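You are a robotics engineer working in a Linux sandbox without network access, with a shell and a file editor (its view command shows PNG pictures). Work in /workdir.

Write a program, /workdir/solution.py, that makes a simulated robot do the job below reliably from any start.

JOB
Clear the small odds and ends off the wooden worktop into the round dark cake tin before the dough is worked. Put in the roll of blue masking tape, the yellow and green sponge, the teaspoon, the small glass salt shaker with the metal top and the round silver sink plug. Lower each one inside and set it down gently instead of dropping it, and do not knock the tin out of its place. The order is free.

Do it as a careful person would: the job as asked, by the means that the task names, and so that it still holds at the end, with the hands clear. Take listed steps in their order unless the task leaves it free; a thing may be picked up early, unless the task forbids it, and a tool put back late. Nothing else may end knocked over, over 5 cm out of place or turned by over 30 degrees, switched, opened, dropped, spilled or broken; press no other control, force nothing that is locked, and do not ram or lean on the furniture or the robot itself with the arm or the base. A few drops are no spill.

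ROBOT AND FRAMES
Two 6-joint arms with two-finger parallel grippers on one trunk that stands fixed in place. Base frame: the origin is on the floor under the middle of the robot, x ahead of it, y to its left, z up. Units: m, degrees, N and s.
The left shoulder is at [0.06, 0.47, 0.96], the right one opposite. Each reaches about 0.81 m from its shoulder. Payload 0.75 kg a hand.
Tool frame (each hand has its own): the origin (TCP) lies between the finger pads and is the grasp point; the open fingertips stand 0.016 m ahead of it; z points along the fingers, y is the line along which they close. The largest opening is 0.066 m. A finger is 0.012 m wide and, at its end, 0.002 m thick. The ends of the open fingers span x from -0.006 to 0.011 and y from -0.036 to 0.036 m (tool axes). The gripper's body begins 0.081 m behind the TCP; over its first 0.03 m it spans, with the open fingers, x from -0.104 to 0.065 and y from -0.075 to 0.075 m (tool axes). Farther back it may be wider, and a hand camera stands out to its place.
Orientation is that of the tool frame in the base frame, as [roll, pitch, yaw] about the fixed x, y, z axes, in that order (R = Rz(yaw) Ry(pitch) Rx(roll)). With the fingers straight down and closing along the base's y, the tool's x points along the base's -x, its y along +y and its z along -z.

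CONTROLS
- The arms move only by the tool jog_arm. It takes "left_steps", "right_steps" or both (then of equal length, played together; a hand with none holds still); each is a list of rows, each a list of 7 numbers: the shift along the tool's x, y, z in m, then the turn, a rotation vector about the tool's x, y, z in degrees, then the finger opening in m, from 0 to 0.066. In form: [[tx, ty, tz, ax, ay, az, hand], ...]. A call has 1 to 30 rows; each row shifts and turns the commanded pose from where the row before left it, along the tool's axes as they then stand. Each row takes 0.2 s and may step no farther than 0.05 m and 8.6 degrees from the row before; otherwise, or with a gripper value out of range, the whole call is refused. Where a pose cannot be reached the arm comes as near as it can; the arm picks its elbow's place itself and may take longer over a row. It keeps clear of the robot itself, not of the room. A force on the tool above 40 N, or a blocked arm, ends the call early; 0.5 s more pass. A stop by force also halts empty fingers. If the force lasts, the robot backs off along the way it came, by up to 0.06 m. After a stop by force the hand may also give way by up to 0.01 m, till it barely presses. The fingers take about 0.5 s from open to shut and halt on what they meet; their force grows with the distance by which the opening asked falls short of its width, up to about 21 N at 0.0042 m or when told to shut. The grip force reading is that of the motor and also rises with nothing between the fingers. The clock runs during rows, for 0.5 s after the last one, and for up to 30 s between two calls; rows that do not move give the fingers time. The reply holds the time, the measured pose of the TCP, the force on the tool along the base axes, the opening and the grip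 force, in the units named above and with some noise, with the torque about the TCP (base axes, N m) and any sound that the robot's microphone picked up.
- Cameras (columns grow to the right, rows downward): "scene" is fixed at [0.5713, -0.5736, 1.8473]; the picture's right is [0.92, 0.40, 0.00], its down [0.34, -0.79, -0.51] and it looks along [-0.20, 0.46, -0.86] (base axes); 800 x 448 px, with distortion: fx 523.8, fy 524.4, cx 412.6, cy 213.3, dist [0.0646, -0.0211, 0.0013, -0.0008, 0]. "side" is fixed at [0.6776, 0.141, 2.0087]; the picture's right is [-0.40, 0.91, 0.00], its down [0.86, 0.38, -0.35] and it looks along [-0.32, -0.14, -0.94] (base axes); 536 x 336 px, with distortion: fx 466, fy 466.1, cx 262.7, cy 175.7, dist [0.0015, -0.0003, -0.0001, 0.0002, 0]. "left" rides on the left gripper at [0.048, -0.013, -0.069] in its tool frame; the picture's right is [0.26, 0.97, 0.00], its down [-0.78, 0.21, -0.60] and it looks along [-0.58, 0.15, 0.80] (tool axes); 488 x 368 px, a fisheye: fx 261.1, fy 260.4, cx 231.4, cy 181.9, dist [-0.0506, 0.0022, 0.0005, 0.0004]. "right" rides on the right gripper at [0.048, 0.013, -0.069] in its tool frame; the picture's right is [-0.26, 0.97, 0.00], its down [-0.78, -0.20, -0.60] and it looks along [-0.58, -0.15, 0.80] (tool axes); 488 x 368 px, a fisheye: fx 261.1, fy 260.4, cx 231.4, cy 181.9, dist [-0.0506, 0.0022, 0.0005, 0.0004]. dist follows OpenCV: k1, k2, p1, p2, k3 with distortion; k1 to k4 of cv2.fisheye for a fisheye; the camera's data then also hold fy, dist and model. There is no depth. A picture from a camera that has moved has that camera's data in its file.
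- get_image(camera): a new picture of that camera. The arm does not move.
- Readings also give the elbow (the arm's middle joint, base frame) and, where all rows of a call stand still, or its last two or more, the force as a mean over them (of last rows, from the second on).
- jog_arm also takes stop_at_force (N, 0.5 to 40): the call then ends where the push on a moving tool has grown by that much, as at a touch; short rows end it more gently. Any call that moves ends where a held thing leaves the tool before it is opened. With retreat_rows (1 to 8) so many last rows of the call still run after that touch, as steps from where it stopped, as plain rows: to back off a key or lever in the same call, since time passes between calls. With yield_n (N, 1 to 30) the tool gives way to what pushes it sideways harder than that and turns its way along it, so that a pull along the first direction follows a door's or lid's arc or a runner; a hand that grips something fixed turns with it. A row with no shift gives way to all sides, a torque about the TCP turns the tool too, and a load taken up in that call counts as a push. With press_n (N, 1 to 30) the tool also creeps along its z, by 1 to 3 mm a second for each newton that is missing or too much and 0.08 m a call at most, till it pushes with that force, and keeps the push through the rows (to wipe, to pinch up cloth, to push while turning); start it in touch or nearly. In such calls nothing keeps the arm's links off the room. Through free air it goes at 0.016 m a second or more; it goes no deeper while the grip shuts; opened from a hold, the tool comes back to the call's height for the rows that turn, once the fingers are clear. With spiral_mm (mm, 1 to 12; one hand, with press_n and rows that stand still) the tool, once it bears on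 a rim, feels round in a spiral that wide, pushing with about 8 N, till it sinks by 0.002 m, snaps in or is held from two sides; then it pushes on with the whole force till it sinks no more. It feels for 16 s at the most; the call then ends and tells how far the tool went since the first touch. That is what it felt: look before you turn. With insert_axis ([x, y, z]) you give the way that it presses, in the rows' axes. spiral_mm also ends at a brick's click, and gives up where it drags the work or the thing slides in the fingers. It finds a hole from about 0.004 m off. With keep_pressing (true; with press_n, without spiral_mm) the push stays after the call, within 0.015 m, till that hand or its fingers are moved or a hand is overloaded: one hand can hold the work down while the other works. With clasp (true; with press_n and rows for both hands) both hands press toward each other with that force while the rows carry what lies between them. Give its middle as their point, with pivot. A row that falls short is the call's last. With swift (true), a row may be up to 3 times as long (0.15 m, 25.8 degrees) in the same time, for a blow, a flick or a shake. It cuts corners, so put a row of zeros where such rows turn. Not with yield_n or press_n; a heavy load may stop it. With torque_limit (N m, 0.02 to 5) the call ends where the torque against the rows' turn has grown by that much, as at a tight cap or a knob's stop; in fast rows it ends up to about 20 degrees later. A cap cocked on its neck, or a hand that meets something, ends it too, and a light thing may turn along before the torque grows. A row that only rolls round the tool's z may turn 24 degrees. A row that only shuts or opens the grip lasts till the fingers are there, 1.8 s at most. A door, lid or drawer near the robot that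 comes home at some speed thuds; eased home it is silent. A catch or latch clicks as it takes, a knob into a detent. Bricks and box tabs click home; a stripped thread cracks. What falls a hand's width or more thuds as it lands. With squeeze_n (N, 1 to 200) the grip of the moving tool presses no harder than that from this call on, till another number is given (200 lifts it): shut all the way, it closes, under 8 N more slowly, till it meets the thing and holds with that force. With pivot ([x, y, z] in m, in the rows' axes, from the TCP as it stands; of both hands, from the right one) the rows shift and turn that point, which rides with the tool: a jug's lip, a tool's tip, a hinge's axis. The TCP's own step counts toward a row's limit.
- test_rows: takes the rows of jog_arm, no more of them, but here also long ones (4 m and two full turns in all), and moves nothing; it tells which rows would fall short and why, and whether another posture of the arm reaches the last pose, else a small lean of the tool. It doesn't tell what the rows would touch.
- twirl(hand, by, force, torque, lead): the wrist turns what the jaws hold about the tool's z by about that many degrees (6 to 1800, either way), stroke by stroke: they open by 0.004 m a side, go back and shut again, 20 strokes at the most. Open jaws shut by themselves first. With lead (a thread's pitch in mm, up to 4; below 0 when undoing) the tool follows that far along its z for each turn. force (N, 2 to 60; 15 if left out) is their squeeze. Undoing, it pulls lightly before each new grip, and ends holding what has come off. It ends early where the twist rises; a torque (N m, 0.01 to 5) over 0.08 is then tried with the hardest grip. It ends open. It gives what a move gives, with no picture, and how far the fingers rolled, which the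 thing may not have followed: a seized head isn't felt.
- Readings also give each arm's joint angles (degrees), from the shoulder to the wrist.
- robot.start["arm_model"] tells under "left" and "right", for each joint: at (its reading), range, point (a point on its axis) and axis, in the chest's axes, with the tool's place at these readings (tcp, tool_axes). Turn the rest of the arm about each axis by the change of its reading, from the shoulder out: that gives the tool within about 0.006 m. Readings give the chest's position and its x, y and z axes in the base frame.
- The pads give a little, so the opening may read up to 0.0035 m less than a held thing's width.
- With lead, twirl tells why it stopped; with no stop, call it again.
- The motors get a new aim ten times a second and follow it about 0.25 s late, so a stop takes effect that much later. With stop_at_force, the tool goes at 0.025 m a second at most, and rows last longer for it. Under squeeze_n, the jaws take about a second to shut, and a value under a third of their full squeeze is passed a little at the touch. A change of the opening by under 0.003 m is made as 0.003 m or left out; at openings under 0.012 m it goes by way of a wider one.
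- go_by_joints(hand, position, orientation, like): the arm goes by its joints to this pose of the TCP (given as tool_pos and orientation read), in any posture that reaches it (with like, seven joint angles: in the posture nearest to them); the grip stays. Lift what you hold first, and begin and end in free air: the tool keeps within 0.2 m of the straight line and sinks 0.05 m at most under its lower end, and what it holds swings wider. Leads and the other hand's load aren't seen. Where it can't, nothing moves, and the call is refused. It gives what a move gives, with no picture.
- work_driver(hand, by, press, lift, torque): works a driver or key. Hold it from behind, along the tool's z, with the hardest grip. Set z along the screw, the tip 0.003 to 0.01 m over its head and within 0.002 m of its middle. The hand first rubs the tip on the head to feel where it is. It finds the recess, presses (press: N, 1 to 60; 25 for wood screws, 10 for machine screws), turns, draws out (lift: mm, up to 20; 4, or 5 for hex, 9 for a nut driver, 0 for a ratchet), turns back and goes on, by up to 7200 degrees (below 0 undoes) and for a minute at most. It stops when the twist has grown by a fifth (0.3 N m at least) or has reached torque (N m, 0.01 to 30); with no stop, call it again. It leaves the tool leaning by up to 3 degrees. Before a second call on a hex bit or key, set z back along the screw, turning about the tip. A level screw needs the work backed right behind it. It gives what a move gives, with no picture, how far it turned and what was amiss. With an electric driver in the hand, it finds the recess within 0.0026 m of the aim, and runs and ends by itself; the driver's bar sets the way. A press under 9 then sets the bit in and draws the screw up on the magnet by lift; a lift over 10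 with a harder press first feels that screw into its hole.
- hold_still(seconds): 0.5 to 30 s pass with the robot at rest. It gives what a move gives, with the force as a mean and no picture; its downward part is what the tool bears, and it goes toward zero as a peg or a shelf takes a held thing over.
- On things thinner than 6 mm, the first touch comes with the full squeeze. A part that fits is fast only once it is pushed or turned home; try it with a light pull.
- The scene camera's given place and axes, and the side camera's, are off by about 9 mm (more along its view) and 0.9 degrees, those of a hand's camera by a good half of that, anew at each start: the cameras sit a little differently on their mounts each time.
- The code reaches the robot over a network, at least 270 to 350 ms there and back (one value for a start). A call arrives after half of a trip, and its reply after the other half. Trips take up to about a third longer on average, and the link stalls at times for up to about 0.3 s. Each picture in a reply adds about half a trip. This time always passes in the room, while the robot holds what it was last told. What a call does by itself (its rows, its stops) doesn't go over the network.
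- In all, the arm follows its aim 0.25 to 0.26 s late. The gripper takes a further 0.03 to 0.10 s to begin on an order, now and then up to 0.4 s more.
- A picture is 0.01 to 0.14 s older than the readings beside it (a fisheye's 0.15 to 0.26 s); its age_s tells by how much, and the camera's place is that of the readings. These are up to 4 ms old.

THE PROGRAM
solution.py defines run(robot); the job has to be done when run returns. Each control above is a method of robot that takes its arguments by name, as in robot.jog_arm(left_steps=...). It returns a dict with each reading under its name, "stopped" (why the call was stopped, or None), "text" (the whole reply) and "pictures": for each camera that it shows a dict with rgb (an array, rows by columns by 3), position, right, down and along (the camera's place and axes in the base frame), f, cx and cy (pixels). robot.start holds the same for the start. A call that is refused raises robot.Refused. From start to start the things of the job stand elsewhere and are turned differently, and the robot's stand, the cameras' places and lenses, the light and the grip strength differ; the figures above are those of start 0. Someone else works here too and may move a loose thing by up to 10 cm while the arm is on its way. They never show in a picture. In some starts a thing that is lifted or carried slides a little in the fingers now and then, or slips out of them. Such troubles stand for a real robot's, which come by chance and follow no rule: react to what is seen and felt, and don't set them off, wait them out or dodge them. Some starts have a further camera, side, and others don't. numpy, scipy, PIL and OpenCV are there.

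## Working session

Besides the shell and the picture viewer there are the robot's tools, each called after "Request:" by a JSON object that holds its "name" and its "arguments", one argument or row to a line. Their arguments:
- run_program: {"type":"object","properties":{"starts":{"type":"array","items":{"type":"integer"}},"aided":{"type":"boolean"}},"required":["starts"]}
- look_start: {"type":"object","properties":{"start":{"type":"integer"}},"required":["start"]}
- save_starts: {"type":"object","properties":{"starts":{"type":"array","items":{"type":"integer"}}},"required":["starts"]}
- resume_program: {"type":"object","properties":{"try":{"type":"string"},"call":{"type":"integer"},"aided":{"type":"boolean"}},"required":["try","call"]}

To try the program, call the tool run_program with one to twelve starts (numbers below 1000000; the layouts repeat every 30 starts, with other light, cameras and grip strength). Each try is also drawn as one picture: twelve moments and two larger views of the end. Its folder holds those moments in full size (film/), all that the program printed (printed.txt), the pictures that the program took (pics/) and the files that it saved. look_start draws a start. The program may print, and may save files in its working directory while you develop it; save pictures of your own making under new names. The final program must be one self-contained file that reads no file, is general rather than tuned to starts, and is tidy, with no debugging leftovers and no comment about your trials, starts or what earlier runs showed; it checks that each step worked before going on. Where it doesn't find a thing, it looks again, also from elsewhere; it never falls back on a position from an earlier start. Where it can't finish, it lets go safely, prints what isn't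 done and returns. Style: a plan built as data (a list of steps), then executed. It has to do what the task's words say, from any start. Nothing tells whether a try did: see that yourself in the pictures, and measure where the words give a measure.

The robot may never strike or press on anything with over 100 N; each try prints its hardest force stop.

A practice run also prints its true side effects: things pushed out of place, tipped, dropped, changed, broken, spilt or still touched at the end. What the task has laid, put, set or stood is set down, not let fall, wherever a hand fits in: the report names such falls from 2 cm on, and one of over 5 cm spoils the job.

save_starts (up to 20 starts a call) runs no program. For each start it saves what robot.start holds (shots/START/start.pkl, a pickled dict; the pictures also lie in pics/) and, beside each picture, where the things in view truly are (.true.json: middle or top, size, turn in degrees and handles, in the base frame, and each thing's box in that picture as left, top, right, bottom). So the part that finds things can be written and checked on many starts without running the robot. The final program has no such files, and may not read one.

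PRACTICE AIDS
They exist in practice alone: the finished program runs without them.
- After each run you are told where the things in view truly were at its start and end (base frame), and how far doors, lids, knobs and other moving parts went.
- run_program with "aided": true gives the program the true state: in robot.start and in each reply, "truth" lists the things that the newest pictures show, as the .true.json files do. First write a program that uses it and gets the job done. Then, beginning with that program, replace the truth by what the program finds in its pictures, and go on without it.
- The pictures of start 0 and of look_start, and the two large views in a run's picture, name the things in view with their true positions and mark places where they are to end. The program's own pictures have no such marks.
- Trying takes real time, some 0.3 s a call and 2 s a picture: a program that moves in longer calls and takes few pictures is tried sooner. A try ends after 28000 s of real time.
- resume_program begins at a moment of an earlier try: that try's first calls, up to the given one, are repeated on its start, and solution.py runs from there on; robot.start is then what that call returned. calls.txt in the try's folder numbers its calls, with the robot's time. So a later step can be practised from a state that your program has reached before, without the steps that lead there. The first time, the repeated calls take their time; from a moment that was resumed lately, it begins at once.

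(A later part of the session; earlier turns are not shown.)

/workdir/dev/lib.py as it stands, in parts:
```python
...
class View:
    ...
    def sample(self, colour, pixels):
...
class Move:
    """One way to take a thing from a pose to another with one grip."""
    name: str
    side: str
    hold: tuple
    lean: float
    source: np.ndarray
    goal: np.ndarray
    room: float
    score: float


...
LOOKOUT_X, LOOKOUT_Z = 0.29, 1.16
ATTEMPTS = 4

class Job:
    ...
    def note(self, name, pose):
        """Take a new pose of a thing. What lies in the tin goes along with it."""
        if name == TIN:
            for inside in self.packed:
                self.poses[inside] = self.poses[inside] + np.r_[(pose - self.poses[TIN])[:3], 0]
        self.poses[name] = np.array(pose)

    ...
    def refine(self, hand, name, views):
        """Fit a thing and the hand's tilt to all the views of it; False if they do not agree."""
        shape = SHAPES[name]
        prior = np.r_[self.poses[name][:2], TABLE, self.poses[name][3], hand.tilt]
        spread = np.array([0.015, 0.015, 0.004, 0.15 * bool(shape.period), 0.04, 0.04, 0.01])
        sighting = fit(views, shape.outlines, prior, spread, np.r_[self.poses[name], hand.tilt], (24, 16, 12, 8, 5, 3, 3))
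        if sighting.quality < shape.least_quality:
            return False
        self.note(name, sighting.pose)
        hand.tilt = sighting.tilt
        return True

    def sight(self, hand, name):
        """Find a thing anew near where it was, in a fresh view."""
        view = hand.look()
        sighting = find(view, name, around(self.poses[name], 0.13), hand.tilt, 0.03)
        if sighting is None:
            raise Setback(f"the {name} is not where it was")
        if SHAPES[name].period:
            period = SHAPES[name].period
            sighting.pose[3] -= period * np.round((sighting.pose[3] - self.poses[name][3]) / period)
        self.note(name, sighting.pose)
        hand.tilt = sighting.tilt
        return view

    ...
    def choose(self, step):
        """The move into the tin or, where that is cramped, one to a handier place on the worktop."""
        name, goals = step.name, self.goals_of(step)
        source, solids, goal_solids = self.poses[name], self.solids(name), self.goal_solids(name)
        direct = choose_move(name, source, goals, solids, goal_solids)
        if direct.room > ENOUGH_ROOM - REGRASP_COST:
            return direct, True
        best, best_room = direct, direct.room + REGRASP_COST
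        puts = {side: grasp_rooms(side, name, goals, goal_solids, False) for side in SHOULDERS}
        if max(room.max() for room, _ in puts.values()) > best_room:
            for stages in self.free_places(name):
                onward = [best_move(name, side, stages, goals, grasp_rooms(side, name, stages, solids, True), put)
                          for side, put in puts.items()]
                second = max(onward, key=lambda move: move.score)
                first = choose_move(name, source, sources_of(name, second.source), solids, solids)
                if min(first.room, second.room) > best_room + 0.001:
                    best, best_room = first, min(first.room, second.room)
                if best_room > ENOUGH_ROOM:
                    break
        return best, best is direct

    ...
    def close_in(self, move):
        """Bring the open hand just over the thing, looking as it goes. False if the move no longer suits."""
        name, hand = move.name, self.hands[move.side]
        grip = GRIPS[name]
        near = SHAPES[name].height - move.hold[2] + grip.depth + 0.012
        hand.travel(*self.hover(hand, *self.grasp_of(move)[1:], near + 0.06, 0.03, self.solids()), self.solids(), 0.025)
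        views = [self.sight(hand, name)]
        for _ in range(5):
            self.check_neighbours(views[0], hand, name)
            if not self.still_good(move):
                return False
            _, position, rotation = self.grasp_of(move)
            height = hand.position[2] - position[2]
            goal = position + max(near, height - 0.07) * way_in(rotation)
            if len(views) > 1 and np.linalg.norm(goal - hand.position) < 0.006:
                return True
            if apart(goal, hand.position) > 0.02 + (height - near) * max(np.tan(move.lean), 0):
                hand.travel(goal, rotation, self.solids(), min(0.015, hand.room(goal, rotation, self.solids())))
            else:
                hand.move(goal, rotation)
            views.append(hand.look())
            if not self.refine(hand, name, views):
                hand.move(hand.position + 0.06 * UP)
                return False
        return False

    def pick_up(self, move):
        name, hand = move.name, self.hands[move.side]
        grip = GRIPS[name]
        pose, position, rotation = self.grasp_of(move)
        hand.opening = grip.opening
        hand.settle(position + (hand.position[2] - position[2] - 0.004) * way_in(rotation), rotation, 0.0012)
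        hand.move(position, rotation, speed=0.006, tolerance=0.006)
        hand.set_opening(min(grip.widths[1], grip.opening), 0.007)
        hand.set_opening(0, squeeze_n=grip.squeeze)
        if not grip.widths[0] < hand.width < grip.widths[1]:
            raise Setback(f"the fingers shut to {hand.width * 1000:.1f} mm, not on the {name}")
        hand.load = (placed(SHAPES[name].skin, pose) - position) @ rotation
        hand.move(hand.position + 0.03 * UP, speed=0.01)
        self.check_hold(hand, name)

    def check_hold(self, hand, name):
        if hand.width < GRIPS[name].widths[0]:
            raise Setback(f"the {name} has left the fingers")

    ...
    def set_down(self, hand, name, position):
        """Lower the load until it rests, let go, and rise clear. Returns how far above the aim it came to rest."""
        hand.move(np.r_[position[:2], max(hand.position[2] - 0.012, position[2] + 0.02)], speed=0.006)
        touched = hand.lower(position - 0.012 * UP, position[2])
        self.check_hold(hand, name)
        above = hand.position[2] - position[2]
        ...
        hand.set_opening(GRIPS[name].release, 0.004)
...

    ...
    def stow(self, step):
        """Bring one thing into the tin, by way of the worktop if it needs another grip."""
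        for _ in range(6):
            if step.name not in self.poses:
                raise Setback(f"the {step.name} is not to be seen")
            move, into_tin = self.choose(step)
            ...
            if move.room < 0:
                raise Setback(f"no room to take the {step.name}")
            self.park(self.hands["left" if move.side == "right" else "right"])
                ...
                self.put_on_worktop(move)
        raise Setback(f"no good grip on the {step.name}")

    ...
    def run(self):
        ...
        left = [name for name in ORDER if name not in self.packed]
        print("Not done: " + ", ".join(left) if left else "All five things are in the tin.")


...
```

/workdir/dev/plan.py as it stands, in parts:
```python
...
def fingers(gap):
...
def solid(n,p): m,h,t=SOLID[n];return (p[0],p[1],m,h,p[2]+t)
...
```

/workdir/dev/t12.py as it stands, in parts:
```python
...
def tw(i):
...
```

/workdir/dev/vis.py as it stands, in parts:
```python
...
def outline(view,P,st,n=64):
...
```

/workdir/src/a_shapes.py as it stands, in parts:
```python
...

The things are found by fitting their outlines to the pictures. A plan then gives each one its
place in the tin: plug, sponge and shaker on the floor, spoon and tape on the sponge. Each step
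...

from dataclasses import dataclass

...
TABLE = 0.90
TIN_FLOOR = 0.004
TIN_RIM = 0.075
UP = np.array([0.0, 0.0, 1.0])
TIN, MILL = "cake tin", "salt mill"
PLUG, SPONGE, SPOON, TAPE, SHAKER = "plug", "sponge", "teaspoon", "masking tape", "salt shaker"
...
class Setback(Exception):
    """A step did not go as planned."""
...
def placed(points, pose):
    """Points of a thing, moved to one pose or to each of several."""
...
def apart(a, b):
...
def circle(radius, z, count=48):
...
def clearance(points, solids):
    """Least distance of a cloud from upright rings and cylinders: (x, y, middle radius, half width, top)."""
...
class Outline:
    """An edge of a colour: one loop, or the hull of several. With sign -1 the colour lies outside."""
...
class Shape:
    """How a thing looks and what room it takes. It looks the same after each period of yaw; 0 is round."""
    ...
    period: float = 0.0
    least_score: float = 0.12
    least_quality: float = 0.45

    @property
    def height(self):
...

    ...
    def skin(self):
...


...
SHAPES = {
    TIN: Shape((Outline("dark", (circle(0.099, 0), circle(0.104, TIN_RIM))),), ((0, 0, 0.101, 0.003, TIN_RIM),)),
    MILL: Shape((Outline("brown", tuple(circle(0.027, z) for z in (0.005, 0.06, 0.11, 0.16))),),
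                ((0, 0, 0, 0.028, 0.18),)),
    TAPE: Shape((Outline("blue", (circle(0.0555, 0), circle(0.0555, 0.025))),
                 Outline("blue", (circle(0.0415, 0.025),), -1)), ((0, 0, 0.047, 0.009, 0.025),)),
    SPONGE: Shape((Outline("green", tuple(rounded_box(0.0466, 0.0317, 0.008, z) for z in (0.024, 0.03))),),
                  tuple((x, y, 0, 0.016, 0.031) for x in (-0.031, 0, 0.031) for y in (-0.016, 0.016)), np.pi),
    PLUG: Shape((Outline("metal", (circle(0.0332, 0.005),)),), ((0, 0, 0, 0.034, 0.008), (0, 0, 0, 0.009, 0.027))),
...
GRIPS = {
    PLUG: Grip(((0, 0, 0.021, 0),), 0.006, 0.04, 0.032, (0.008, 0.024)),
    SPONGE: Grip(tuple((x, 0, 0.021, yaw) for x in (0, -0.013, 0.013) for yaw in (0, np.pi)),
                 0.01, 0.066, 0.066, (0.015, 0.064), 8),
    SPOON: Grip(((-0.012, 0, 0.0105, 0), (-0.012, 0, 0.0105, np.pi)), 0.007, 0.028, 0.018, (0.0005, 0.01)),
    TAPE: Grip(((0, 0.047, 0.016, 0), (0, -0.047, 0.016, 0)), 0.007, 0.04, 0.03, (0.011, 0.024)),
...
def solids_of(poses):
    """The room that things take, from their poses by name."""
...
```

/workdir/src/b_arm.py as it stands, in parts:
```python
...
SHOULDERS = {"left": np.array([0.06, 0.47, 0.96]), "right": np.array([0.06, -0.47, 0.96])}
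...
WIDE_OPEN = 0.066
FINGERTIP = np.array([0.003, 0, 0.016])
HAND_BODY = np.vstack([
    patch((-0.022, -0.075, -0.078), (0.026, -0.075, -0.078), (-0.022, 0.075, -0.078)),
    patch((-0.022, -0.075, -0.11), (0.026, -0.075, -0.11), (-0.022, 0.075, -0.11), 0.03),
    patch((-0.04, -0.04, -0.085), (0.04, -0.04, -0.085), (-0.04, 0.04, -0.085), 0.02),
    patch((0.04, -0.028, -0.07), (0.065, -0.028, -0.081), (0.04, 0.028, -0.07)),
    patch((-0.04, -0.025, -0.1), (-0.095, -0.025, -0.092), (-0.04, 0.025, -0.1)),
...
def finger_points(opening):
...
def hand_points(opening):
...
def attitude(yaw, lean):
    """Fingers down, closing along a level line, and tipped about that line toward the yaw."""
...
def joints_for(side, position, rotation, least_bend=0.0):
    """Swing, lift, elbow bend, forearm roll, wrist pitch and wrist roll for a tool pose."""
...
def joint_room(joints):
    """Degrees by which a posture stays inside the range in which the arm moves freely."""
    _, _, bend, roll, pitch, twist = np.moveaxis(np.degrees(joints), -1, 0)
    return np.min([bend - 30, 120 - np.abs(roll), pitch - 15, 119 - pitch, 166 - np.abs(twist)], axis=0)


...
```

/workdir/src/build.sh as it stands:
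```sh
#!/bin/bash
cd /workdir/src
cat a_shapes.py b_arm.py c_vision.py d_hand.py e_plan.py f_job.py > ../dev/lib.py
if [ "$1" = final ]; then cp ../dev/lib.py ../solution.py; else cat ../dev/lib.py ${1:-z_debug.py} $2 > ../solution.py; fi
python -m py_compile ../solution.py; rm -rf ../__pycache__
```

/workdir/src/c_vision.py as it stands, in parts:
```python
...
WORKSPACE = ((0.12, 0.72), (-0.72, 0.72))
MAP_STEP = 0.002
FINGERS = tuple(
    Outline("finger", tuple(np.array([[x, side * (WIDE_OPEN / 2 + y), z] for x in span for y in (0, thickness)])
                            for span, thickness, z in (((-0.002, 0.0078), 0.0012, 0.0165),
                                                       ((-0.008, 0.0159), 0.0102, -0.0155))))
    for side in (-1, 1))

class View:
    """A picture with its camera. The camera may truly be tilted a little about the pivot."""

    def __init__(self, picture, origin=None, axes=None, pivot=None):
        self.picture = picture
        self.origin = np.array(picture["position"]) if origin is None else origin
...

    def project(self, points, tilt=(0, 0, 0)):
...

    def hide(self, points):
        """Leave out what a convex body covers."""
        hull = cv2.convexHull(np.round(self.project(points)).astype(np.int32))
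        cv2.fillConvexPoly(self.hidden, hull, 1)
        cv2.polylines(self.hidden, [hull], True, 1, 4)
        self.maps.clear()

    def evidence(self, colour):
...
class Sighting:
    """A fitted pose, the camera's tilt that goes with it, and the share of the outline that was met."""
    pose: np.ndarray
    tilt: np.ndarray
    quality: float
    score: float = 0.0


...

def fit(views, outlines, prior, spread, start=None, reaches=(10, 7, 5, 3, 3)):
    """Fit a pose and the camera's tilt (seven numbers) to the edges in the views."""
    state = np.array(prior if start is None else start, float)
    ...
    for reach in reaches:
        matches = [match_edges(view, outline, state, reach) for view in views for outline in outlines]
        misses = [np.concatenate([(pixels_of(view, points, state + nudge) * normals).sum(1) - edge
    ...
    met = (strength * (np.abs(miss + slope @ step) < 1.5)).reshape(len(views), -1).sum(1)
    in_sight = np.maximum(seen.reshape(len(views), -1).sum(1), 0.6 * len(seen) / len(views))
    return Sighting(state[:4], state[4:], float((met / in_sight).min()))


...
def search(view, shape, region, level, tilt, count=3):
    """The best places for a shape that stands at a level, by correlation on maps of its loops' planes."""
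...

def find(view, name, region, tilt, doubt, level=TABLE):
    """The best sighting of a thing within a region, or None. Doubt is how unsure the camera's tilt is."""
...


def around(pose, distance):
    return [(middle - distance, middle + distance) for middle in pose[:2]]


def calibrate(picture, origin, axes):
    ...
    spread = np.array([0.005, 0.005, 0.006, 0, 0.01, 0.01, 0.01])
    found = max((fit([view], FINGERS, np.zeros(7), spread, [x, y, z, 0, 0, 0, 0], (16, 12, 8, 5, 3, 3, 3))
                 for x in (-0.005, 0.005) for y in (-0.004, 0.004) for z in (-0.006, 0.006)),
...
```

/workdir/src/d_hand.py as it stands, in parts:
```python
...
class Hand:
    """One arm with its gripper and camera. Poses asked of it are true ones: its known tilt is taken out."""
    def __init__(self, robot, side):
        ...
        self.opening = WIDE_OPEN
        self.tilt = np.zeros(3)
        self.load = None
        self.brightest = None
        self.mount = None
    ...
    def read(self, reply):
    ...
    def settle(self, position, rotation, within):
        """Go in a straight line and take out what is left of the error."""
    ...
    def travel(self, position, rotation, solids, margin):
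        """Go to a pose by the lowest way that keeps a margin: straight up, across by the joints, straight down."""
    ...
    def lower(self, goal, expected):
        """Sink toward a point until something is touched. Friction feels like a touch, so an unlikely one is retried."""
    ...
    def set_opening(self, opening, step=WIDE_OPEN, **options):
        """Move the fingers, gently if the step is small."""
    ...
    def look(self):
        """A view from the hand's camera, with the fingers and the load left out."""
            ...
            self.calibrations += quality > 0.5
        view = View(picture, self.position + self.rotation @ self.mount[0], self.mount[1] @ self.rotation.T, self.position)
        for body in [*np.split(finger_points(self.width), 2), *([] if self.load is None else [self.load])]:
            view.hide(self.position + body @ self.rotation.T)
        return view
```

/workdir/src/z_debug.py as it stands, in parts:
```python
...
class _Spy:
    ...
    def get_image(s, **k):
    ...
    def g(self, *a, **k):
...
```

View /workdir/v/u1.png

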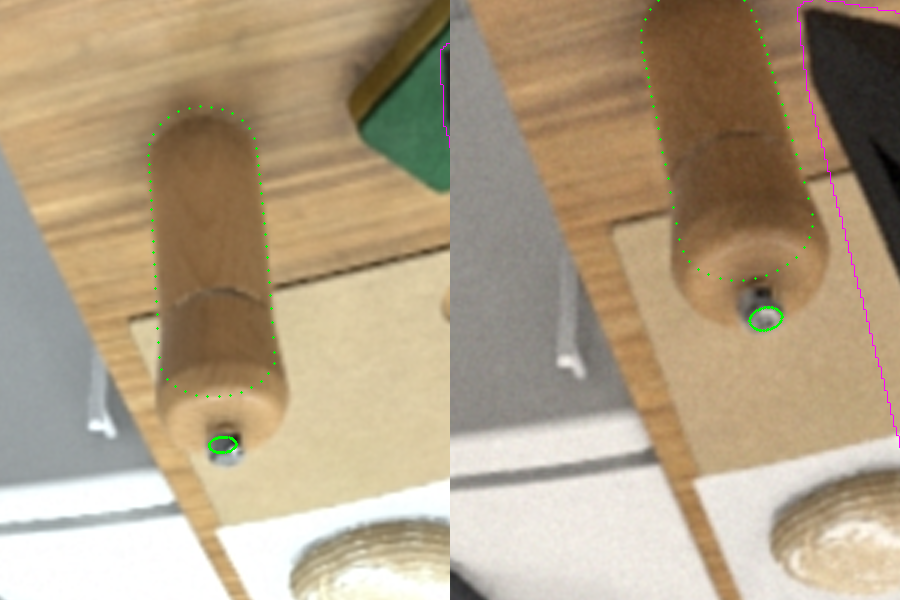

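```bash
cd /workdir/src; python - <<'E'
import re
def sub(f,a,b,n=1):
    s=open(f).read(); assert s.count(a)>=1,(f,a); open(f,'w').write(s.replace(a,b) if n==0 else s.replace(a,b,n))
# shapes
sub('a_shapes.py','from dataclasses import dataclass','import copy\nfrom dataclasses import dataclass')
sub('a_shapes.py','''    least_score: float = 0.12
    least_quality: float = 0.45
''','''    least_score: float = 0.12
    least_quality: float = 0.45
    least_share: float = 0.6
''')
sub('a_shapes.py','''    TIN: Shape((Outline("dark", (circle(0.099, 0), circle(0.104, TIN_RIM))),), ((0, 0, 0.101, 0.003, TIN_RIM),)),
    MILL: Shape((Outline("brown", tuple(circle(0.027, z) for z in (0.005, 0.06, 0.11, 0.16))),),
                ((0, 0, 0, 0.028, 0.18),)),''','''    TIN: Shape((Outline("dark", (circle(0.099, 0), circle(0.104, TIN_RIM))),), ((0, 0, 0.101, 0.003, TIN_RIM),),
               least_score=0.04, least_quality=0.55, least_share=0.24),
    MILL: Shape((Outline("brown", (circle(0.026, 0.003), circle(0.0225, 0.07), circle(0.0205, 0.137))),
                 Outline("metal", (circle(0.0048, 0.175),))), ((0, 0, 0, 0.028, 0.18),),
                least_score=0.22, least_quality=0.35),''')
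sub('a_shapes.py','''                  tuple((x, y, 0, 0.016, 0.031) for x in (-0.031, 0, 0.031) for y in (-0.016, 0.016)), np.pi),''',
'''                  (*((x, 0, 0, 0.032, 0.031) for x in (-0.015, 0.015)),
                   *((x, y, 0, 0.009, 0.031) for x in (-0.038, 0.038) for y in (-0.023, 0.023))), np.pi),''')
# arm
sub('b_arm.py','''    """Degrees by which a posture stays inside the range in which the arm moves freely."""
    _, _, bend, roll, pitch, twist = np.moveaxis(np.degrees(joints), -1, 0)
    return np.min([bend - 30, 120 - np.abs(roll), pitch - 15, 119 - pitch, 166 - np.abs(twist)], axis=0)''',
'''    """How far a posture stays inside the range in which the arm moves freely, counted like a clearance."""
    _, _, bend, roll, pitch, twist = np.moveaxis(np.degrees(joints), -1, 0)
    wrist = np.min([125 - np.abs(roll), pitch - 10, 123 - pitch, 172 - np.abs(twist)], axis=0)
    return np.minimum(0.0012 * (bend - 24), 0.0025 * wrist)''')
# vision
sub('c_vision.py','''    def __init__(self, picture, origin=None, axes=None, pivot=None):
        self.picture = picture''','''    def __init__(self, picture, origin=None, axes=None, pivot=None, side=None):
        self.picture, self.side = picture, side''')
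sub('c_vision.py','''    def hide(self, points):
        """Leave out what a convex body covers."""
        hull = cv2.convexHull(np.round(self.project(points)).astype(np.int32))
        cv2.fillConvexPoly(self.hidden, hull, 1)
        cv2.polylines(self.hidden, [hull], True, 1, 4)
        self.maps.clear()
''','''    def without(self, points, tilt=(0, 0, 0)):
        """The same view, less what a convex body covers."""
        view = copy.copy(self)
        hull = cv2.convexHull(np.round(self.project(points, tilt)).astype(np.int32))
        view.hidden = cv2.polylines(cv2.fillConvexPoly(self.hidden.copy(), hull, 1), [hull], True, 1, 4)
        view.maps = {}
        return view
''')
sub('c_vision.py','''def fit(views, outlines, prior, spread, start=None, reaches=(10, 7, 5, 3, 3)):
    """Fit a pose and the camera's tilt (seven numbers) to the edges in the views."""''','''def fit(views, shape, prior, spread, reaches, start=None):
    """Fit a pose and the camera's tilt (seven numbers) to the edges in the views."""''')
sub('c_vision.py','for view in views for outline in outlines]','for view in views for outline in shape.outlines]')
sub('c_vision.py','0.6 * len(seen) / len(views))','shape.least_share * len(seen) / len(views))')
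sub('c_vision.py','''    return Sighting(state[:4], state[4:], float((met / in_sight).min()))''','''    return Sighting(state[:4], state[4:], float((met / in_sight).min()), float(met.sum() / len(seen)))''')
sub('c_vision.py','''    """A fitted pose, the camera's tilt that goes with it, and the share of the outline that was met."""
    pose: np.ndarray
    tilt: np.ndarray
    quality: float
    score: float = 0.0''','''    """A fitted pose with the camera's tilt, and the shares met of the outline in sight and of the whole outline."""
    pose: np.ndarray
    tilt: np.ndarray
    quality: float
    share: float''')
s=open('c_vision.py').read()
a=s.index('def find(view');b=s.index('def around(')
s=s[:a]+'''def find(view, name, region, tilt, doubt, level=TABLE, guess=None):
    """The best sighting of a thing within a region, or None. Doubt is how unsure the camera's tilt is."""
    shape = SHAPES[name]
    spread = np.array([0.01, 0.01, 0.004, 0.15 * bool(shape.period), doubt, doubt, doubt / 2])
    sightings = [fit([view], shape, np.r_[pose, tilt], spread, (9, 6, 4, 3, 3))
                 for score, pose in search(view, shape, region, level, tilt) if score > shape.least_score]
    if guess is not None:
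        sightings.append(fit([view], shape, np.r_[guess, tilt], spread, WIDE_REACHES))
    return max((s for s in sightings if s.quality > shape.least_quality), key=lambda s: s.share, default=None)


'''+s[b:]
s=s.replace('''FINGERS = tuple(
    Outline("finger", tuple(np.array([[x, side * (WIDE_OPEN / 2 + y), z] for x in span for y in (0, thickness)])
                            for span, thickness, z in (((-0.002, 0.0078), 0.0012, 0.0165),
                                                       ((-0.008, 0.0159), 0.0102, -0.0155))))
    for side in (-1, 1))''','''WIDE_REACHES = (24, 16, 12, 8, 5, 3, 3)
FINGERS = Shape(tuple(
    Outline("finger", tuple(np.array([[x, side * (WIDE_OPEN / 2 + y), z] for x in span for y in (0, thickness)])
                            for span, thickness, z in (((-0.002, 0.0078), 0.0012, 0.0165),
                                                       ((-0.008, 0.0159), 0.0102, -0.0155))))
    for side in (-1, 1)), ())''')
s=s.replace("spread, [x, y, z, 0, 0, 0, 0], (16, 12, 8, 5, 3, 3, 3))","spread, (16, 12, 8, 5, 3, 3, 3), [x, y, z, 0, 0, 0, 0])")
open('c_vision.py','w').write(s)
# hand
sub('d_hand.py','''        view = View(picture, self.position + self.rotation @ self.mount[0], self.mount[1] @ self.rotation.T, self.position)
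        for body in [*np.split(finger_points(self.width), 2), *([] if self.load is None else [self.load])]:
            view.hide(self.position + body @ self.rotation.T)
        return view''','''        origin, axes = self.position + self.rotation @ self.mount[0], self.mount[1] @ self.rotation.T
        view = View(picture, origin, axes, self.position, self.side)
        for body in [*np.split(finger_points(self.width), 2), *([] if self.load is None else [self.load])]:
            view = view.without(self.position + body @ self.rotation.T)
        return view''')
sub('d_hand.py','''        self.tilt = np.zeros(3)
''','''        self.tilt = np.zeros(3)
        self.aligned = False
''')
E
cat > e_plan.py <<'E'
# ---------------------------------------------------------------- planning

LEANS = np.radians(np.arange(-50, 51, 5))
ALL_YAWS = np.radians(np.arange(0, 360, 15))
LEAN_COSTS = 0.02 * (LEANS[:, None] + 0.15) ** 2
REGRASP_COST = 0.15
TIN_INSIDE = 0.098
TIN_SPOTS = np.mgrid[-7:8, -7:8].reshape(2, -1).T / 100
SUPPORTS = {PLUG: TIN, SPONGE: TIN, SPOON: SPONGE, TAPE: SPONGE, SHAKER: TIN}
LEVELS = {PLUG: TIN_FLOOR, SPONGE: TIN_FLOOR, SPOON: TIN_FLOOR + 0.031, TAPE: TIN_FLOOR + 0.037, SHAKER: TIN_FLOOR}


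@dataclass(frozen=True)
class Step:
    """Put a thing on its support at a pose that is given from the middle of the tin's foot."""
    name: str
    support: str
    spot: np.ndarray


@dataclass(frozen=True)
class Move:
    """One way to take a thing from a pose to another with one grip."""
    name: str
    side: str
    hold: tuple
    lean: float
    source: np.ndarray
    goal: np.ndarray
    cost: float


def risk(margin):
    """The cost of a clearance: 1 at a touch, and next to nothing from two centimetres on."""
    return np.exp(-np.maximum(margin, -0.04) / 0.004)


def tall(solids):
    return [solid for solid in solids if solid[4] > TABLE + 0.05]


def grasp_pose(name, pose, hold, lean):
    rotation = attitude(pose[..., 3] + hold[3], lean)
    pads = placed(np.array([hold[:3]]), pose)[..., 0, :]
    return pads - rotation @ (FINGERTIP - GRIPS[name].depth * UP), rotation


def way_in(rotation):
    """The line, one metre high, by which a grasp is neared: upright, or along the fingers to keep the thing in view."""
    along = rotation[..., 2] / rotation[..., 2:, 2]
    return np.where(rotation[..., 2:, 0] < 0, along, UP)


def turned(poses, yaws):
    """Each pose with each of some yaws added."""
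    return (np.reshape(poses, (-1, 1, 4)) + np.outer(yaws, [0, 0, 0, 1])).reshape(-1, 4)


def look_alikes(name, poses):
    """The poses at which a thing lies just as it does at the given ones."""
    period = SHAPES[name].period
    return turned(poses, np.arange(0, 6, period) if period else ALL_YAWS)


def grasp_rooms(side, name, poses, solids, picking, holds=None, leans=LEANS):
    """Clearance of the hand and its wrist roll, for each hold, lean and pose of a thing."""
    grip = GRIPS[name]
    grasps = [grasp_pose(name, poses, hold, leans[:, None]) for hold in holds or grip.holds]
    position, rotation = (np.array(part) for part in zip(*grasps))
    rise = 0.04 * way_in(rotation) if picking else (TABLE + TIN_RIM + 0.012 - poses[0, 2]) * UP
    joints = joints_for(side, position, rotation)
    room = np.minimum(joint_room(joints), joint_room(joints_for(side, position + rise, rotation)))
    free = room > 0
    cloud = hand_points(grip.opening if picking else grip.release)
    points = (position[free][:, None] + cloud @ np.swapaxes(rotation[free], 1, 2)).astype(np.float32)
    rooms = [room[free], clearance(points, solids), points[:, -len(HAND_BODY):, 2].min(1) - TABLE - 0.005]
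    if picking:
        rooms.append(clearance(points + rise[free][:, None].astype(np.float32), tall(solids)))
    room[free], room[~free] = np.min(rooms, axis=0), -1
    return room, joints[..., 5]


def grasp_costs(name, poses, solids, picking):
    """Cost and wrist roll for each side, hold, lean and pose."""
    rooms, twists = zip(*(grasp_rooms(side, name, poses, solids, picking) for side in SHOULDERS))
    return risk(np.array(rooms)) + LEAN_COSTS, np.array(twists)


def best_move(name, source, goal, solids, goal_solids):
    """The move with most room at both ends, little lean and little turning of the wrist."""
    sources, goals = look_alikes(name, source), look_alikes(name, goal)
    (pick, pick_twist), (put, put_twist) = grasp_costs(name, sources, solids, True), grasp_costs(name, goals, goal_solids, False)
    cost = pick[..., None] + put[..., None, :] + 0.003 * np.abs(pick_twist[..., None] - put_twist[..., None, :])
    side, hold, lean, start, end = best = np.unravel_index(np.argmin(cost), cost.shape)
    return Move(name, list(SHOULDERS)[side], GRIPS[name].holds[hold], LEANS[lean], sources[start], goals[end], cost[best])


def best_stopover(name, source, goal, places, solids):
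    """The pose on the worktop that best splits a move in two, and the cost of both halves."""
    stops = turned(places, ALL_YAWS)
    stop = grasp_costs(name, stops, solids, True)[0]
    ends = (grasp_costs(name, look_alikes(name, source), solids, True)[0],
            grasp_costs(name, look_alikes(name, goal), tall(solids), False)[0])
    there, onward = ((end.min(-1, keepdims=True) + stop).min((0, 1, 2)).reshape(len(places), -1) for end in ends)
    cost = onward + (there if SHAPES[name].period else there.min(1, keepdims=True))
    return stops[np.argmin(cost)], cost.min()


def footprint(name, poses):
    """The middles and radii of the discs that a thing covers at each of some poses."""
    solids = np.array(SHAPES[name].solids, float)
    return placed(solids[:, :3] * [1, 1, 0], poses)[..., :2], solids[:, 2] + solids[:, 3]


def pair_costs(name, poses, other, other_poses):
    """The cost of each pair of poses of two things in the tin: one rests on the other, or keeps away from it."""
    if SUPPORTS[other] == name:
        return risk(0.026 - np.linalg.norm(poses[:, None, :2] - other_poses[:, :2], axis=-1))
    (middles, radii), (other_middles, other_radii) = footprint(name, poses), footprint(other, other_poses)
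    distances = np.linalg.norm(middles[:, None, :, None] - other_middles[:, None], axis=-1)
    return risk((distances - radii[:, None] - other_radii).min((2, 3)))


def candidates(name, poses, packed):
    """The poses in the tin that a thing can be given, and what each costs."""
    if name in packed:
        return poses[name][None], np.zeros(1)
    period = SHAPES[name].period
    spots = np.c_[TIN_SPOTS + poses[TIN][:2], np.tile([poses[TIN][2] + LEVELS[name], 0], (len(TIN_SPOTS), 1))]
    spots = turned(spots, ALL_YAWS[ALL_YAWS < period - 0.01] if period else [0])
    middles, radii = footprint(name, spots)
    wall = TIN_INSIDE - (np.linalg.norm(middles - poses[TIN][:2], axis=-1) + radii).max(1)
    spots, wall = spots[wall > 0.006], wall[wall > 0.006]
    gone = set(ORDER[:ORDER.index(name) + 1]) - packed
    solids = solids_of({other: pose for other, pose in poses.items() if other not in gone})
    put = grasp_costs(name, look_alikes(name, spots), tall(solids), False)[0]
    pick = REGRASP_COST + LEAN_COSTS
    if name in poses:
        pick = np.minimum(pick, grasp_costs(name, look_alikes(name, poses[name]), solids, True)[0].min(-1, keepdims=True))
    return spots, (pick + put).min((0, 1, 2)).reshape(len(spots), -1).min(1) + risk(wall)


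def make_plan(poses, packed):
    """The steps that are left, with the arrangement in the tin that leaves most room for things and hands.

    Once the sponge and the shaker have their places, the other three do not depend on each other.
    """
    spots, costs = ({name: part for name, part in zip(ORDER, parts)}
                    for parts in zip(*(candidates(name, poses, packed) for name in ORDER)))
    pairs = {(name, other): pair_costs(name, spots[name], other, spots[other])
             for name in (SPONGE, SHAKER) for other in ORDER if other not in (name, SPONGE)}
    others = (PLUG, SPOON, TAPE)

    def other_costs(name, sponge):
        return costs[name] + pairs[SPONGE, name][sponge] + pairs[SHAKER, name]

    total = costs[SPONGE][:, None] + costs[SHAKER] + pairs[SPONGE, SHAKER]
    total += [sum(other_costs(name, sponge).min(1) for name in others) for sponge in range(len(total))]
    chosen = dict(zip((SPONGE, SHAKER), np.unravel_index(np.argmin(total), total.shape)))
    chosen.update({name: np.argmin(other_costs(name, chosen[SPONGE])[chosen[SHAKER]]) for name in others})
    origin = np.r_[poses[TIN][:3], 0]
    return [Step(name, SUPPORTS[name], spots[name][chosen[name]] - origin) for name in ORDER if name not in packed]


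E
cat > f_job.py <<'E'
# ---------------------------------------------------------------- the job

LOOKOUT_ROWS = ((0.29, (0.14, 0.26, 0.38, 0.5)), (0.36, (0.17, 0.31, 0.44, 0.56)), (0.23, (0.11, 0.24, 0.37, 0.53)))
LOOKOUT_Z = 1.16
PARKED = (0.29, 0.5)
ATTEMPTS = 4


class Job:
    def __init__(self, robot):
        self.robot = robot
        self.hands = {side: Hand(robot, side) for side in SHOULDERS}
        self.poses = {}
        self.packed = set()
        self.feet = np.zeros((0, 2))
        self.surveys = 0
        self.carried = None

    def solids(self, *but):
        return solids_of({name: pose for name, pose in self.poses.items() if name not in but})

    def note(self, name, pose):
        """Take a new pose of a thing. What lies in the tin goes along with it."""
        if name == TIN:
            for inside in self.packed:
                self.poses[inside] = self.poses[inside] + np.r_[(pose - self.poses[TIN])[:3], 0]
        self.poses[name] = np.array(pose)

    # -- looking

    def go_to_lookout(self, hand, x, outward):
        position = np.array([x, np.copysign(outward, SHOULDERS[hand.side][1]), LOOKOUT_Z])
        if np.linalg.norm(hand.position - position) > 0.02:
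            hand.travel(position, attitude(0, 0), self.solids(), 0.02)

    def survey(self):
        """Look over the worktop with all cameras, each time from other places, and note what lies on it."""
        x, row = LOOKOUT_ROWS[self.surveys % len(LOOKOUT_ROWS)]
        self.surveys += 1
        views = []
        for hand in sorted(self.hands.values(), key=lambda hand: abs(hand.position[1])):
            for outward in row:
                self.go_to_lookout(hand, x, outward)
                views.append(hand.look())
        views += [View(self.robot.get_image(camera=camera)["pictures"][camera])
                  for camera in self.robot.start["pictures"] if camera not in self.hands]
        best_views = self.interpret(views)
        if [hand for hand in self.hands.values() if not hand.aligned and self.align(hand, best_views)]:
            self.interpret(views)

    def interpret(self, views):
        """Note each thing where most sightings agree. Returns the view that shows each one best."""
        views, best_views = list(views), {}
        for name in (TIN, MILL, TAPE, SPONGE, PLUG, SPOON, SHAKER):
            if name in self.packed:
                continue
            found = {}
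            for index, view in enumerate(views):
                if view.side:
                    region = WORKSPACE[0], around(view.origin, 0.25)[1]
                    found[index] = find(view, name, region, self.hands[view.side].tilt, 0.01)
                else:
                    found[index] = find(view, name, WORKSPACE, np.zeros(3), 0.0)
            weights = {index: sighting.share ** 2 * (1 if views[index].side else 0.3)
                       for index, sighting in found.items() if sighting}
            groups = [[i for i in weights if apart(found[i].pose, found[index].pose) < 0.045] for index in weights]
            group = max(groups, key=lambda group: sum(map(weights.get, group)), default=[])
            if sum(map(weights.get, group)) < LEAST_SUPPORT:
                if name in ORDER:
                    self.poses.pop(name, None)
                continue
            best = max(group, key=weights.get)
            middle = np.average([found[i].pose[:2] for i in group], axis=0, weights=[weights[i] ** 2 for i in group])
            self.note(name, np.r_[middle, TABLE, found[best].pose[3]])
            best_views[name] = views[best]
            for index in group:
                views[index] = views[index].without(placed(SHAPES[name].skin, found[index].pose), found[index].tilt)
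        return best_views

    def align(self, hand, best_views):
        """Learn how a hand is tilted, from a far and a near view of one thing. False if none will do."""
        for name in (SHAKER, PLUG, TAPE, SPONGE):
            if name in best_views and best_views[name].side == hand.side:
                position = np.r_[self.poses[name][:2] - [0.02, 0], TABLE + 0.135]
                if joint_room(joints_for(hand.side, position, attitude(0, 0))) > 0:
                    hand.travel(*self.hover(hand, position, attitude(0, 0), 0), self.solids(), 0.025)
                    view = self.sight(hand, name)
                    hand.aligned = view is not None and self.refine(hand, name, [best_views[name], view])
                    self.go_to_lookout(hand, *PARKED)
                    if hand.aligned:
                        break
        return hand.aligned

    def sight(self, hand, name):
        """Find a thing anew near where it was. Returns the fresh view, or None if that does not show it."""
        view, known = hand.look(), self.poses[name]
        sighting = find(view, name, around(known, 0.13), hand.tilt, 0.02, guess=known)
        if sighting is None:
            return None
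        if SHAPES[name].period:
            sighting.pose[3] -= SHAPES[name].period * np.round((sighting.pose[3] - known[3]) / SHAPES[name].period)
        self.note(name, sighting.pose)
        hand.tilt = sighting.tilt
        return view

    def refine(self, hand, name, views):
        """Fit a thing and the hand's tilt to all the views of it; False if they do not agree."""
        shape = SHAPES[name]
        prior = np.r_[self.poses[name][:2], TABLE, self.poses[name][3], hand.tilt]
        spread = np.array([0.015, 0.015, 0.004, 0.15 * bool(shape.period), 0.04, 0.04, 0.01])
        sighting = fit(views, shape, prior, spread, WIDE_REACHES, np.r_[self.poses[name], hand.tilt])
        if sighting.quality < shape.least_quality:
            return False
        self.note(name, sighting.pose)
        hand.tilt = sighting.tilt
        return True

    def check_neighbours(self, view, hand, name):
        """Correct the places of the tall things that show well in a view of a thing."""
        view = view.without(placed(SHAPES[name].skin, self.poses[name]), hand.tilt)
        for other in {TIN, MILL, SHAKER} & set(self.poses) - self.packed - {name}:
            if apart(self.poses[other], self.poses[name]) < 0.3:
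                sighting = find(view, other, around(self.poses[other], 0.11), hand.tilt, 0.0)
                if sighting and sighting.share > (0.25 if apart(sighting.pose, self.poses[other]) < 0.03 else 0.55):
                    self.note(other, sighting.pose)

    # -- choosing

    def goal_of(self, step):
        return np.r_[self.poses[TIN][:3], 0] + step.spot

    def choose(self, step):
        """The move into the tin or, where that is cramped, one to a handier place on the worktop."""
        name, source, goal, solids = step.name, self.poses[step.name], self.goal_of(step), self.solids(step.name)
        direct = best_move(name, source, goal, solids, tall(solids))
        places = self.free_places(name) if direct.cost > REGRASP_COST else []
        if places:
            stopover, cost = best_stopover(name, source, goal, np.array(places), solids)
            if cost + REGRASP_COST < direct.cost:
                return best_move(name, source, stopover, solids, solids), False
        return direct, True

    def free_places(self, name, count=10):
        """Open places for a thing on the worktop, within the area that things were seen to stand on."""
        radius = np.hypot(*SHAPES[name].skin[:, :2].T).max()
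        inset = min(radius, 0.06) + 0.01
        spots = np.mgrid[tuple(slice(low + inset, high - inset, 0.02)
                               for low, high in zip(self.feet.min(0), self.feet.max(0)))].reshape(2, -1).T
        spots = np.c_[spots, np.tile([TABLE, 0], (len(spots), 1))]
        gaps = clearance(spots[:, None, :3], self.solids(name)) - radius
        distances = np.linalg.norm(spots[:, :2] - self.poses[TIN][:2], axis=1)
        places = []
        for index in np.argsort(0.15 * distances - np.minimum(gaps, 0.06)):
            if gaps[index] > 0.015 and distances[index] > 0.13 and all(apart(spots[index], p) > 0.06 for p in places):
                places.append(spots[index])
        return places[:count]

    # -- picking up

    def grasp_of(self, move):
        pose = self.poses[move.name].copy()
        period = SHAPES[move.name].period
        pose[3] = pose[3] + period * np.round((move.source[3] - pose[3]) / period) if period else move.source[3]
        return pose, *grasp_pose(move.name, pose, move.hold, move.lean)

    def room_to_pick(self, move):
        poses, leans = self.grasp_of(move)[0][None], np.array([move.lean])
        return grasp_rooms(move.side, move.name, poses, self.solids(move.name), True, [move.hold], leans)[0].item()

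    def hover(self, hand, position, rotation, height):
        """The pose on the way in at a height over a grasp, raised until it keeps well clear."""
        position = position + height * way_in(rotation)
        while hand.room(position, rotation, self.solids()) < 0.03:
            position = position + 0.01 * UP
        return position, rotation

    def close_in(self, move):
        """Bring the open hand just over the thing, looking as it goes. False if the move no longer suits."""
        name, hand = move.name, self.hands[move.side]
        near = SHAPES[name].height - move.hold[2] + GRIPS[name].depth + 0.012
        least_room = np.clip(self.room_to_pick(move) - 0.003, 0.002, 0.009)
        hand.travel(*self.hover(hand, *self.grasp_of(move)[1:], near + 0.06), self.solids(), 0.025)
        views = [self.sight(hand, name)]
        if views[0] is None:
            raise Setback(f"the {name} is not where it was")
        for _ in range(5):
            self.check_neighbours(views[0], hand, name)
            if self.room_to_pick(move) < least_room or apart(self.poses[name], move.source) > 0.06:
                return False
            _, position, rotation = self.grasp_of(move)
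            height = hand.position[2] - position[2]
            goal = position + max(near, height - 0.07) * way_in(rotation)
            if len(views) > 1 and np.linalg.norm(goal - hand.position) < 0.006:
                return True
            if apart(goal, hand.position) > 0.02 + (height - near) * max(np.tan(move.lean), 0):
                hand.travel(goal, rotation, self.solids(), min(0.015, hand.room(goal, rotation, self.solids())))
            else:
                hand.move(goal, rotation)
            views.append(hand.look())
            if not self.refine(hand, name, views):
                return False
        return False

    def pick_up(self, move):
        name, hand = move.name, self.hands[move.side]
        grip = GRIPS[name]
        pose, position, rotation = self.grasp_of(move)
        hand.opening = grip.opening
        hand.settle(position + (hand.position[2] - position[2] - 0.004) * way_in(rotation), rotation, 0.0012)
        hand.move(position, rotation, speed=0.006, tolerance=0.006)
        hand.set_opening(min(grip.widths[1], grip.opening), 0.007)
        hand.set_opening(0, squeeze_n=grip.squeeze)
        if not grip.widths[0] < hand.width < grip.widths[1]:
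            raise Setback(f"the fingers shut to {hand.width * 1000:.1f} mm, not on the {name}")
        hand.load = (placed(SHAPES[name].skin, pose) - position) @ rotation
        self.carried = move, pose
        hand.move(hand.position + 0.03 * UP, speed=0.01)
        self.check_hold(hand, name)

    def check_hold(self, hand, name):
        if hand.width < GRIPS[name].widths[0]:
            hand.load = self.carried = None
            raise Setback(f"the {name} has left the fingers")

    # -- setting down

    def set_down(self, hand, name, position, deepest):
        """Lower the load until it rests, let go, and rise clear."""
        start = hand.position
        hand.move(np.r_[position[:2], max(start[2] - 0.012, position[2] + 0.02)], speed=0.006)
        touched = hand.lower(position - deepest * UP, position[2])
        self.check_hold(hand, name)
        above = hand.position[2] - position[2]
        if above > 0.015 or not touched:
            hand.move(start, speed=0.006)
            raise Setback(f"the {name} {'met something' if touched else 'met nothing'} at {above * 1000:+.0f} mm")
        print(f"  set down {above * 1000:+.1f} mm from the expected height")
        hand.set_opening(GRIPS[name].release, 0.004)
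        hand.load = self.carried = None
        hand.move(start + 0.005 * UP, speed=0.01)
        hand.set_opening(WIDE_OPEN)

    def put_on_worktop(self, move, goal):
        name, hand = move.name, self.hands[move.side]
        position, rotation = grasp_pose(name, goal, move.hold, move.lean)
        hand.travel(position + 0.04 * UP, rotation, self.solids(name), 0.02)
        self.check_hold(hand, name)
        self.set_down(hand, name, position, 0.015)
        self.note(name, goal)

    def aim_into_tin(self, move, step):
        """The pose for the held thing in the tin as it now stands, and the hand's pose for that."""
        goals = look_alikes(move.name, self.goal_of(step))
        solids, leans = tall(self.solids(move.name)), np.array([move.lean])
        rooms = grasp_rooms(move.side, move.name, goals, solids, False, [move.hold], leans)[0].ravel()
        best = np.argmin(risk(rooms) + 0.05 * (1 - np.cos(goals[:, 3] - move.goal[3])))
        if rooms[best] < 0.001:
            raise Setback(f"no room to lower the {move.name} into the tin")
        return goals[best], *grasp_pose(move.name, goals[best], move.hold, move.lean)

    def put_in_tin(self, move, step):
        name, hand = move.name, self.hands[move.side]
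        views = []
        for height in (0.04, 0.012, 0.012, 0.012, 0.012):
            goal, position, rotation = self.aim_into_tin(move, step)
            over = position + (TABLE + TIN_RIM + height - goal[2]) * UP
            if len(views) > 1 and np.linalg.norm(over - hand.position) < 0.01:
                break
            if views and apart(over, hand.position) < 0.03:
                hand.move(over, rotation)
            else:
                hand.travel(over, rotation, self.solids(name), 0.02)
            self.check_hold(hand, name)
            views.append(self.sight(hand, TIN))
            if views[0] is None and len(views) > 1 and views[1] is None:
                raise Setback("the tin is not where it was")
        hand.settle(over - 0.003 * UP, rotation, 0.002)
        missing = 0 if step.support == TIN or step.support in self.packed else SHAPES[step.support].height
        self.set_down(hand, name, position, 0.016 + missing)
        self.poses[name] = goal
        self.packed.add(name)
        self.measure(hand, name)

    def measure(self, hand, name):
        """Note where the thing just put in has come to lie."""
        view = hand.look()
        if name in (SPONGE, TAPE):
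            sighting = find(view, name, around(self.poses[name], 0.03), hand.tilt, 0.0, self.poses[name][2], self.poses[name])
            if sighting:
                self.note(name, sighting.pose)

    # -- the steps

    def stow(self, step):
        """Bring one thing into the tin, by way of the worktop if it needs another grip."""
        for _ in range(6):
            if step.name not in self.poses:
                raise Setback(f"the {step.name} is not to be seen")
            move, into_tin = self.choose(step)
            print(f"{step.name}: {move.side} hand, lean {np.degrees(move.lean):.0f}, cost {move.cost:.2f},",
                  "into the tin" if into_tin else "to a handier place")
            if move.cost > 1:
                raise Setback(f"no room to take the {step.name}")
            self.go_to_lookout(self.hands["left" if move.side == "right" else "right"], *PARKED)
            if self.close_in(move):
                self.pick_up(move)
                if into_tin:
                    return self.put_in_tin(move, step)
                self.put_on_worktop(move, move.goal)
        raise Setback(f"no good grip on the {step.name}")

    def let_go(self):
        """Put back what is carried, and bring the hands up with open fingers."""
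        if self.carried:
            self.put_on_worktop(*self.carried)
        for hand in self.hands.values():
            if hand.opening < WIDE_OPEN or hand.position[2] < TABLE + 0.1:
                hand.set_opening(min(hand.width + 0.012, WIDE_OPEN), 0.004)
                hand.move(hand.position + 0.08 * UP, tolerance=0.1)
                hand.set_opening(WIDE_OPEN)

    def run(self):
        self.survey()
        self.feet = np.vstack([placed(SHAPES[name].skin, pose)[:, :2] for name, pose in self.poses.items()])
        failures = dict.fromkeys(ORDER, 0)
        while plan := [step for step in make_plan(self.poses, self.packed) if failures[step.name] < ATTEMPTS]:
            try:
                self.stow(plan[0])
            except Setback as setback:
                print(f"{plan[0].name}: {setback}")
                failures[plan[0].name] += 1
                self.let_go()
                self.survey()
        for hand in self.hands.values():
            self.go_to_lookout(hand, *PARKED)
        left = [name for name in ORDER if name not in self.packed]
        print("Not done: " + ", ".join(left) if left else "All five things are in the tin.")


def run(robot):
    Job(robot).run()
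E
sed -i 's/^ATTEMPTS = 4/LEAST_SUPPORT = 0.3\nATTEMPTS = 4/' f_job.py
./build.sh; cd ../dev; cat > u7.py <<'E'
from t12 import *
class R: pass
for i in map(int,sys.argv[1:]):
    r=R();r.start=geo.start(i);j=Job(r);j.poses=tw(i);t0=time.time()
    j.feet=np.vstack([placed(SHAPES[n].skin,p) for n,p in j.poses.items()])[:,:2]
    out=[]
    while plan:=make_plan(j.poses,j.packed):
        st=plan[0]
        if not out: t1=time.time()-t0
        for k in range(3):
            m,d=j.choose(st);pk=j.room_to_pick(m)
            pt=grasp_rooms(m.side,m.name,m.goal[None],tall(j.solids(m.name)),False,[m.hold],np.array([m.lean]))[0].item()
            out.append(f'{st.name[-4:]} {m.side[0]}{np.degrees(m.lean):3.0f} {pk*1e3:2.0f}/{pt*1e3:2.0f}'+('' if d else f' ->{m.goal[:2].round(2)}'))
            j.poses[st.name]=m.goal
            if d: break
        j.packed.add(st.name)
    P=j.poses;g=lambda a,b:-4*np.log(pair_costs(a,P[a][None],b,P[b][None]).item())
    wall=[(TIN_INSIDE-(np.linalg.norm(footprint(n,P[n][None])[0]-P[TIN][:2],axis=-1)+footprint(n,P[n][None])[1]).max())*1e3 for n in ORDER]
    print(i,' | '.join(out),'gaps',np.round([g(SPONGE,o) for o in (PLUG,SPOON,TAPE,SHAKER)]+[g(SHAKER,o) for o in (PLUG,SPOON,TAPE)]).astype(int),'wall',np.round(wall).astype(int),round(t1,1),round(time.time()-t0,1),flush=True)
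E
(python u7.py 0 10 14 20 1 > /tmp/a.txt &  python u7.py 7 26 18 11 13 > /tmp/b.txt; wait); cat /tmp/a.txt /tmp/b.txt
```

```text
0 plug r 50 27/10 | onge r-10 49/44 ->[ 0.39 -0.18] | onge l 45  6/34 ->[0.47 0.28] | onge l 35 41/ 6 | poon l-10 18/-1000 | tape l-35 32/24 | aker l-20 46/11 gaps [11 16 16 17 26 53 15] wall [10 14 23 12 14] 3.8 21.7
10 plug r 25 71/26 | onge r  0 47/12 | poon r 50  3/16 ->[ 0.34 -0.32] | poon r-10 87/35 | tape l-35 38/15 | aker l-10 48/33 ->[0.3  0.04] | aker r-35 35/18 gaps [12 26 16 17 12 56 15] wall [14 16 20 12 14] 12.6 26.2
14 plug r 25 49/25 | onge r  0 32/12 | poon l 10 29/44 ->[0.41 0.23] | poon l-45  6/ 4 | tape l-40 25/10 | aker r 40 26/18 gaps [12 26 16 17 12 56 15] wall [14 16 20 12 14] 6.6 18.6
20 plug r-15 32/28 | onge r  0 58/12 | poon r 25  5/25 | tape l-40 25/10 | aker r 40 26/18 gaps [12 26 16 17 12 56 15] wall [14 16 20 12 14] 10.0 25.8
1 plug r 30 46/21 | onge r-15 57/11 | poon l-25 39/26 | tape l-25 61/26 | aker l 45 43/14 gaps [14 26 26 18 16 44 15] wall [10 15 20 10 13] 6.7 19.2
7 plug r 30 57/15 | onge r 25 69/11 | poon l 15 25/23 | tape l-20 46/31 | aker l-35 61/18 gaps [11 26 16 16 17 58 14] wall [10 14 20 12 16] 8.1 21.6bash:  2660 Killed                     python u7.py 7 26 18 11 13 > /tmp/b.txt
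```

```bash
free -m; cd /workdir/dev; cat > u8.py <<'E'
from t12 import *
for i in range(30):
    p=geo.start(i)['pictures'];W=tw(i);out=[]
    for c in ('scene','side'):
        if c not in p: continue
        v=View(p[c]);g=np.stack([*np.mgrid[.1:.6:.005,-.4:.4:.01],np.full((100,80),.9)],-1)
        w=np.nanmean(np.nan_to_num(v.sample('metal',v.project(g)),nan=1)<.3,1);out.append(round(g[np.argmax(w>.5),0,0],3))
    print(i,out,round(min(W[n][0] for n in W),2),end=' | ')
E
python u8.py
```

```text
               total        used        free      shared  buff/cache   available
Mem:            3984         280        3740          13         173        3703
Swap:              0           0           0
0 [np.float64(0.31), np.float64(0.32)] 0.38 | 1 [np.float64(0.255), np.float64(0.265)] 0.31 | 2 [np.float64(0.225), np.float64(0.295)] 0.27 | 3 [np.float64(0.265), np.float64(0.27)] 0.3 | 4 [np.float64(0.35), np.float64(0.32)] 0.37 | 5 [np.float64(0.295), np.float64(0.315)] 0.38 | 6 [np.float64(0.275), np.float64(0.27)] 0.35 | 7 [np.float64(0.22), np.float64(0.225)] 0.24 | 8 [np.float64(0.2), np.float64(0.225)] 0.27 | 9 [np.float64(0.26), np.float64(0.27)] 0.34 | 10 [np.float64(0.28), np.float64(0.265)] 0.3 | 11 [np.float64(0.26), np.float64(0.275)] 0.37 | 12 [np.float64(0.26), np.float64(0.285)] 0.31 | 13 [np.float64(0.26), np.float64(0.265)] 0.38 | 14 [np.float64(0.355), np.float64(0.31)] 0.38 | 15 [np.float64(0.29), np.float64(0.27)] 0.29 | 16 [np.float64(0.22), np.float64(0.215)] 0.25 | 17 [np.float64(0.18), np.float64(0.215)] 0.28 | 18 [np.float64(0.275), np.float64(0.275)] 0.34 | 19 [np.float64(0.265), np.float64(0.29)] 0.29 | 20 [np.float64(0.255), np.float64(0.275)] 0.31 | 21 [np.float64(0.255), np.float64(0.275)] 0.31 | 22 [np.float64(0.295), np.float64(0.285)]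 0.33 | 23 [np.float64(0.255), np.float64(0.29)] 0.35 | 24 [np.float64(0.28), np.float64(0.26)] 0.32 | 25 [np.float64(0.245), np.float64(0.26)] 0.34 | 26 [np.float64(0.265), np.float64(0.27)] 0.38 | 27 [np.float64(0.32), np.float64(0.33)] 0.36 | 28 [np.float64(0.27), np.float64(0.275)] 0.32 | 29 [np.float64(0.265), np.float64(0.275)] 0.35 | 
```

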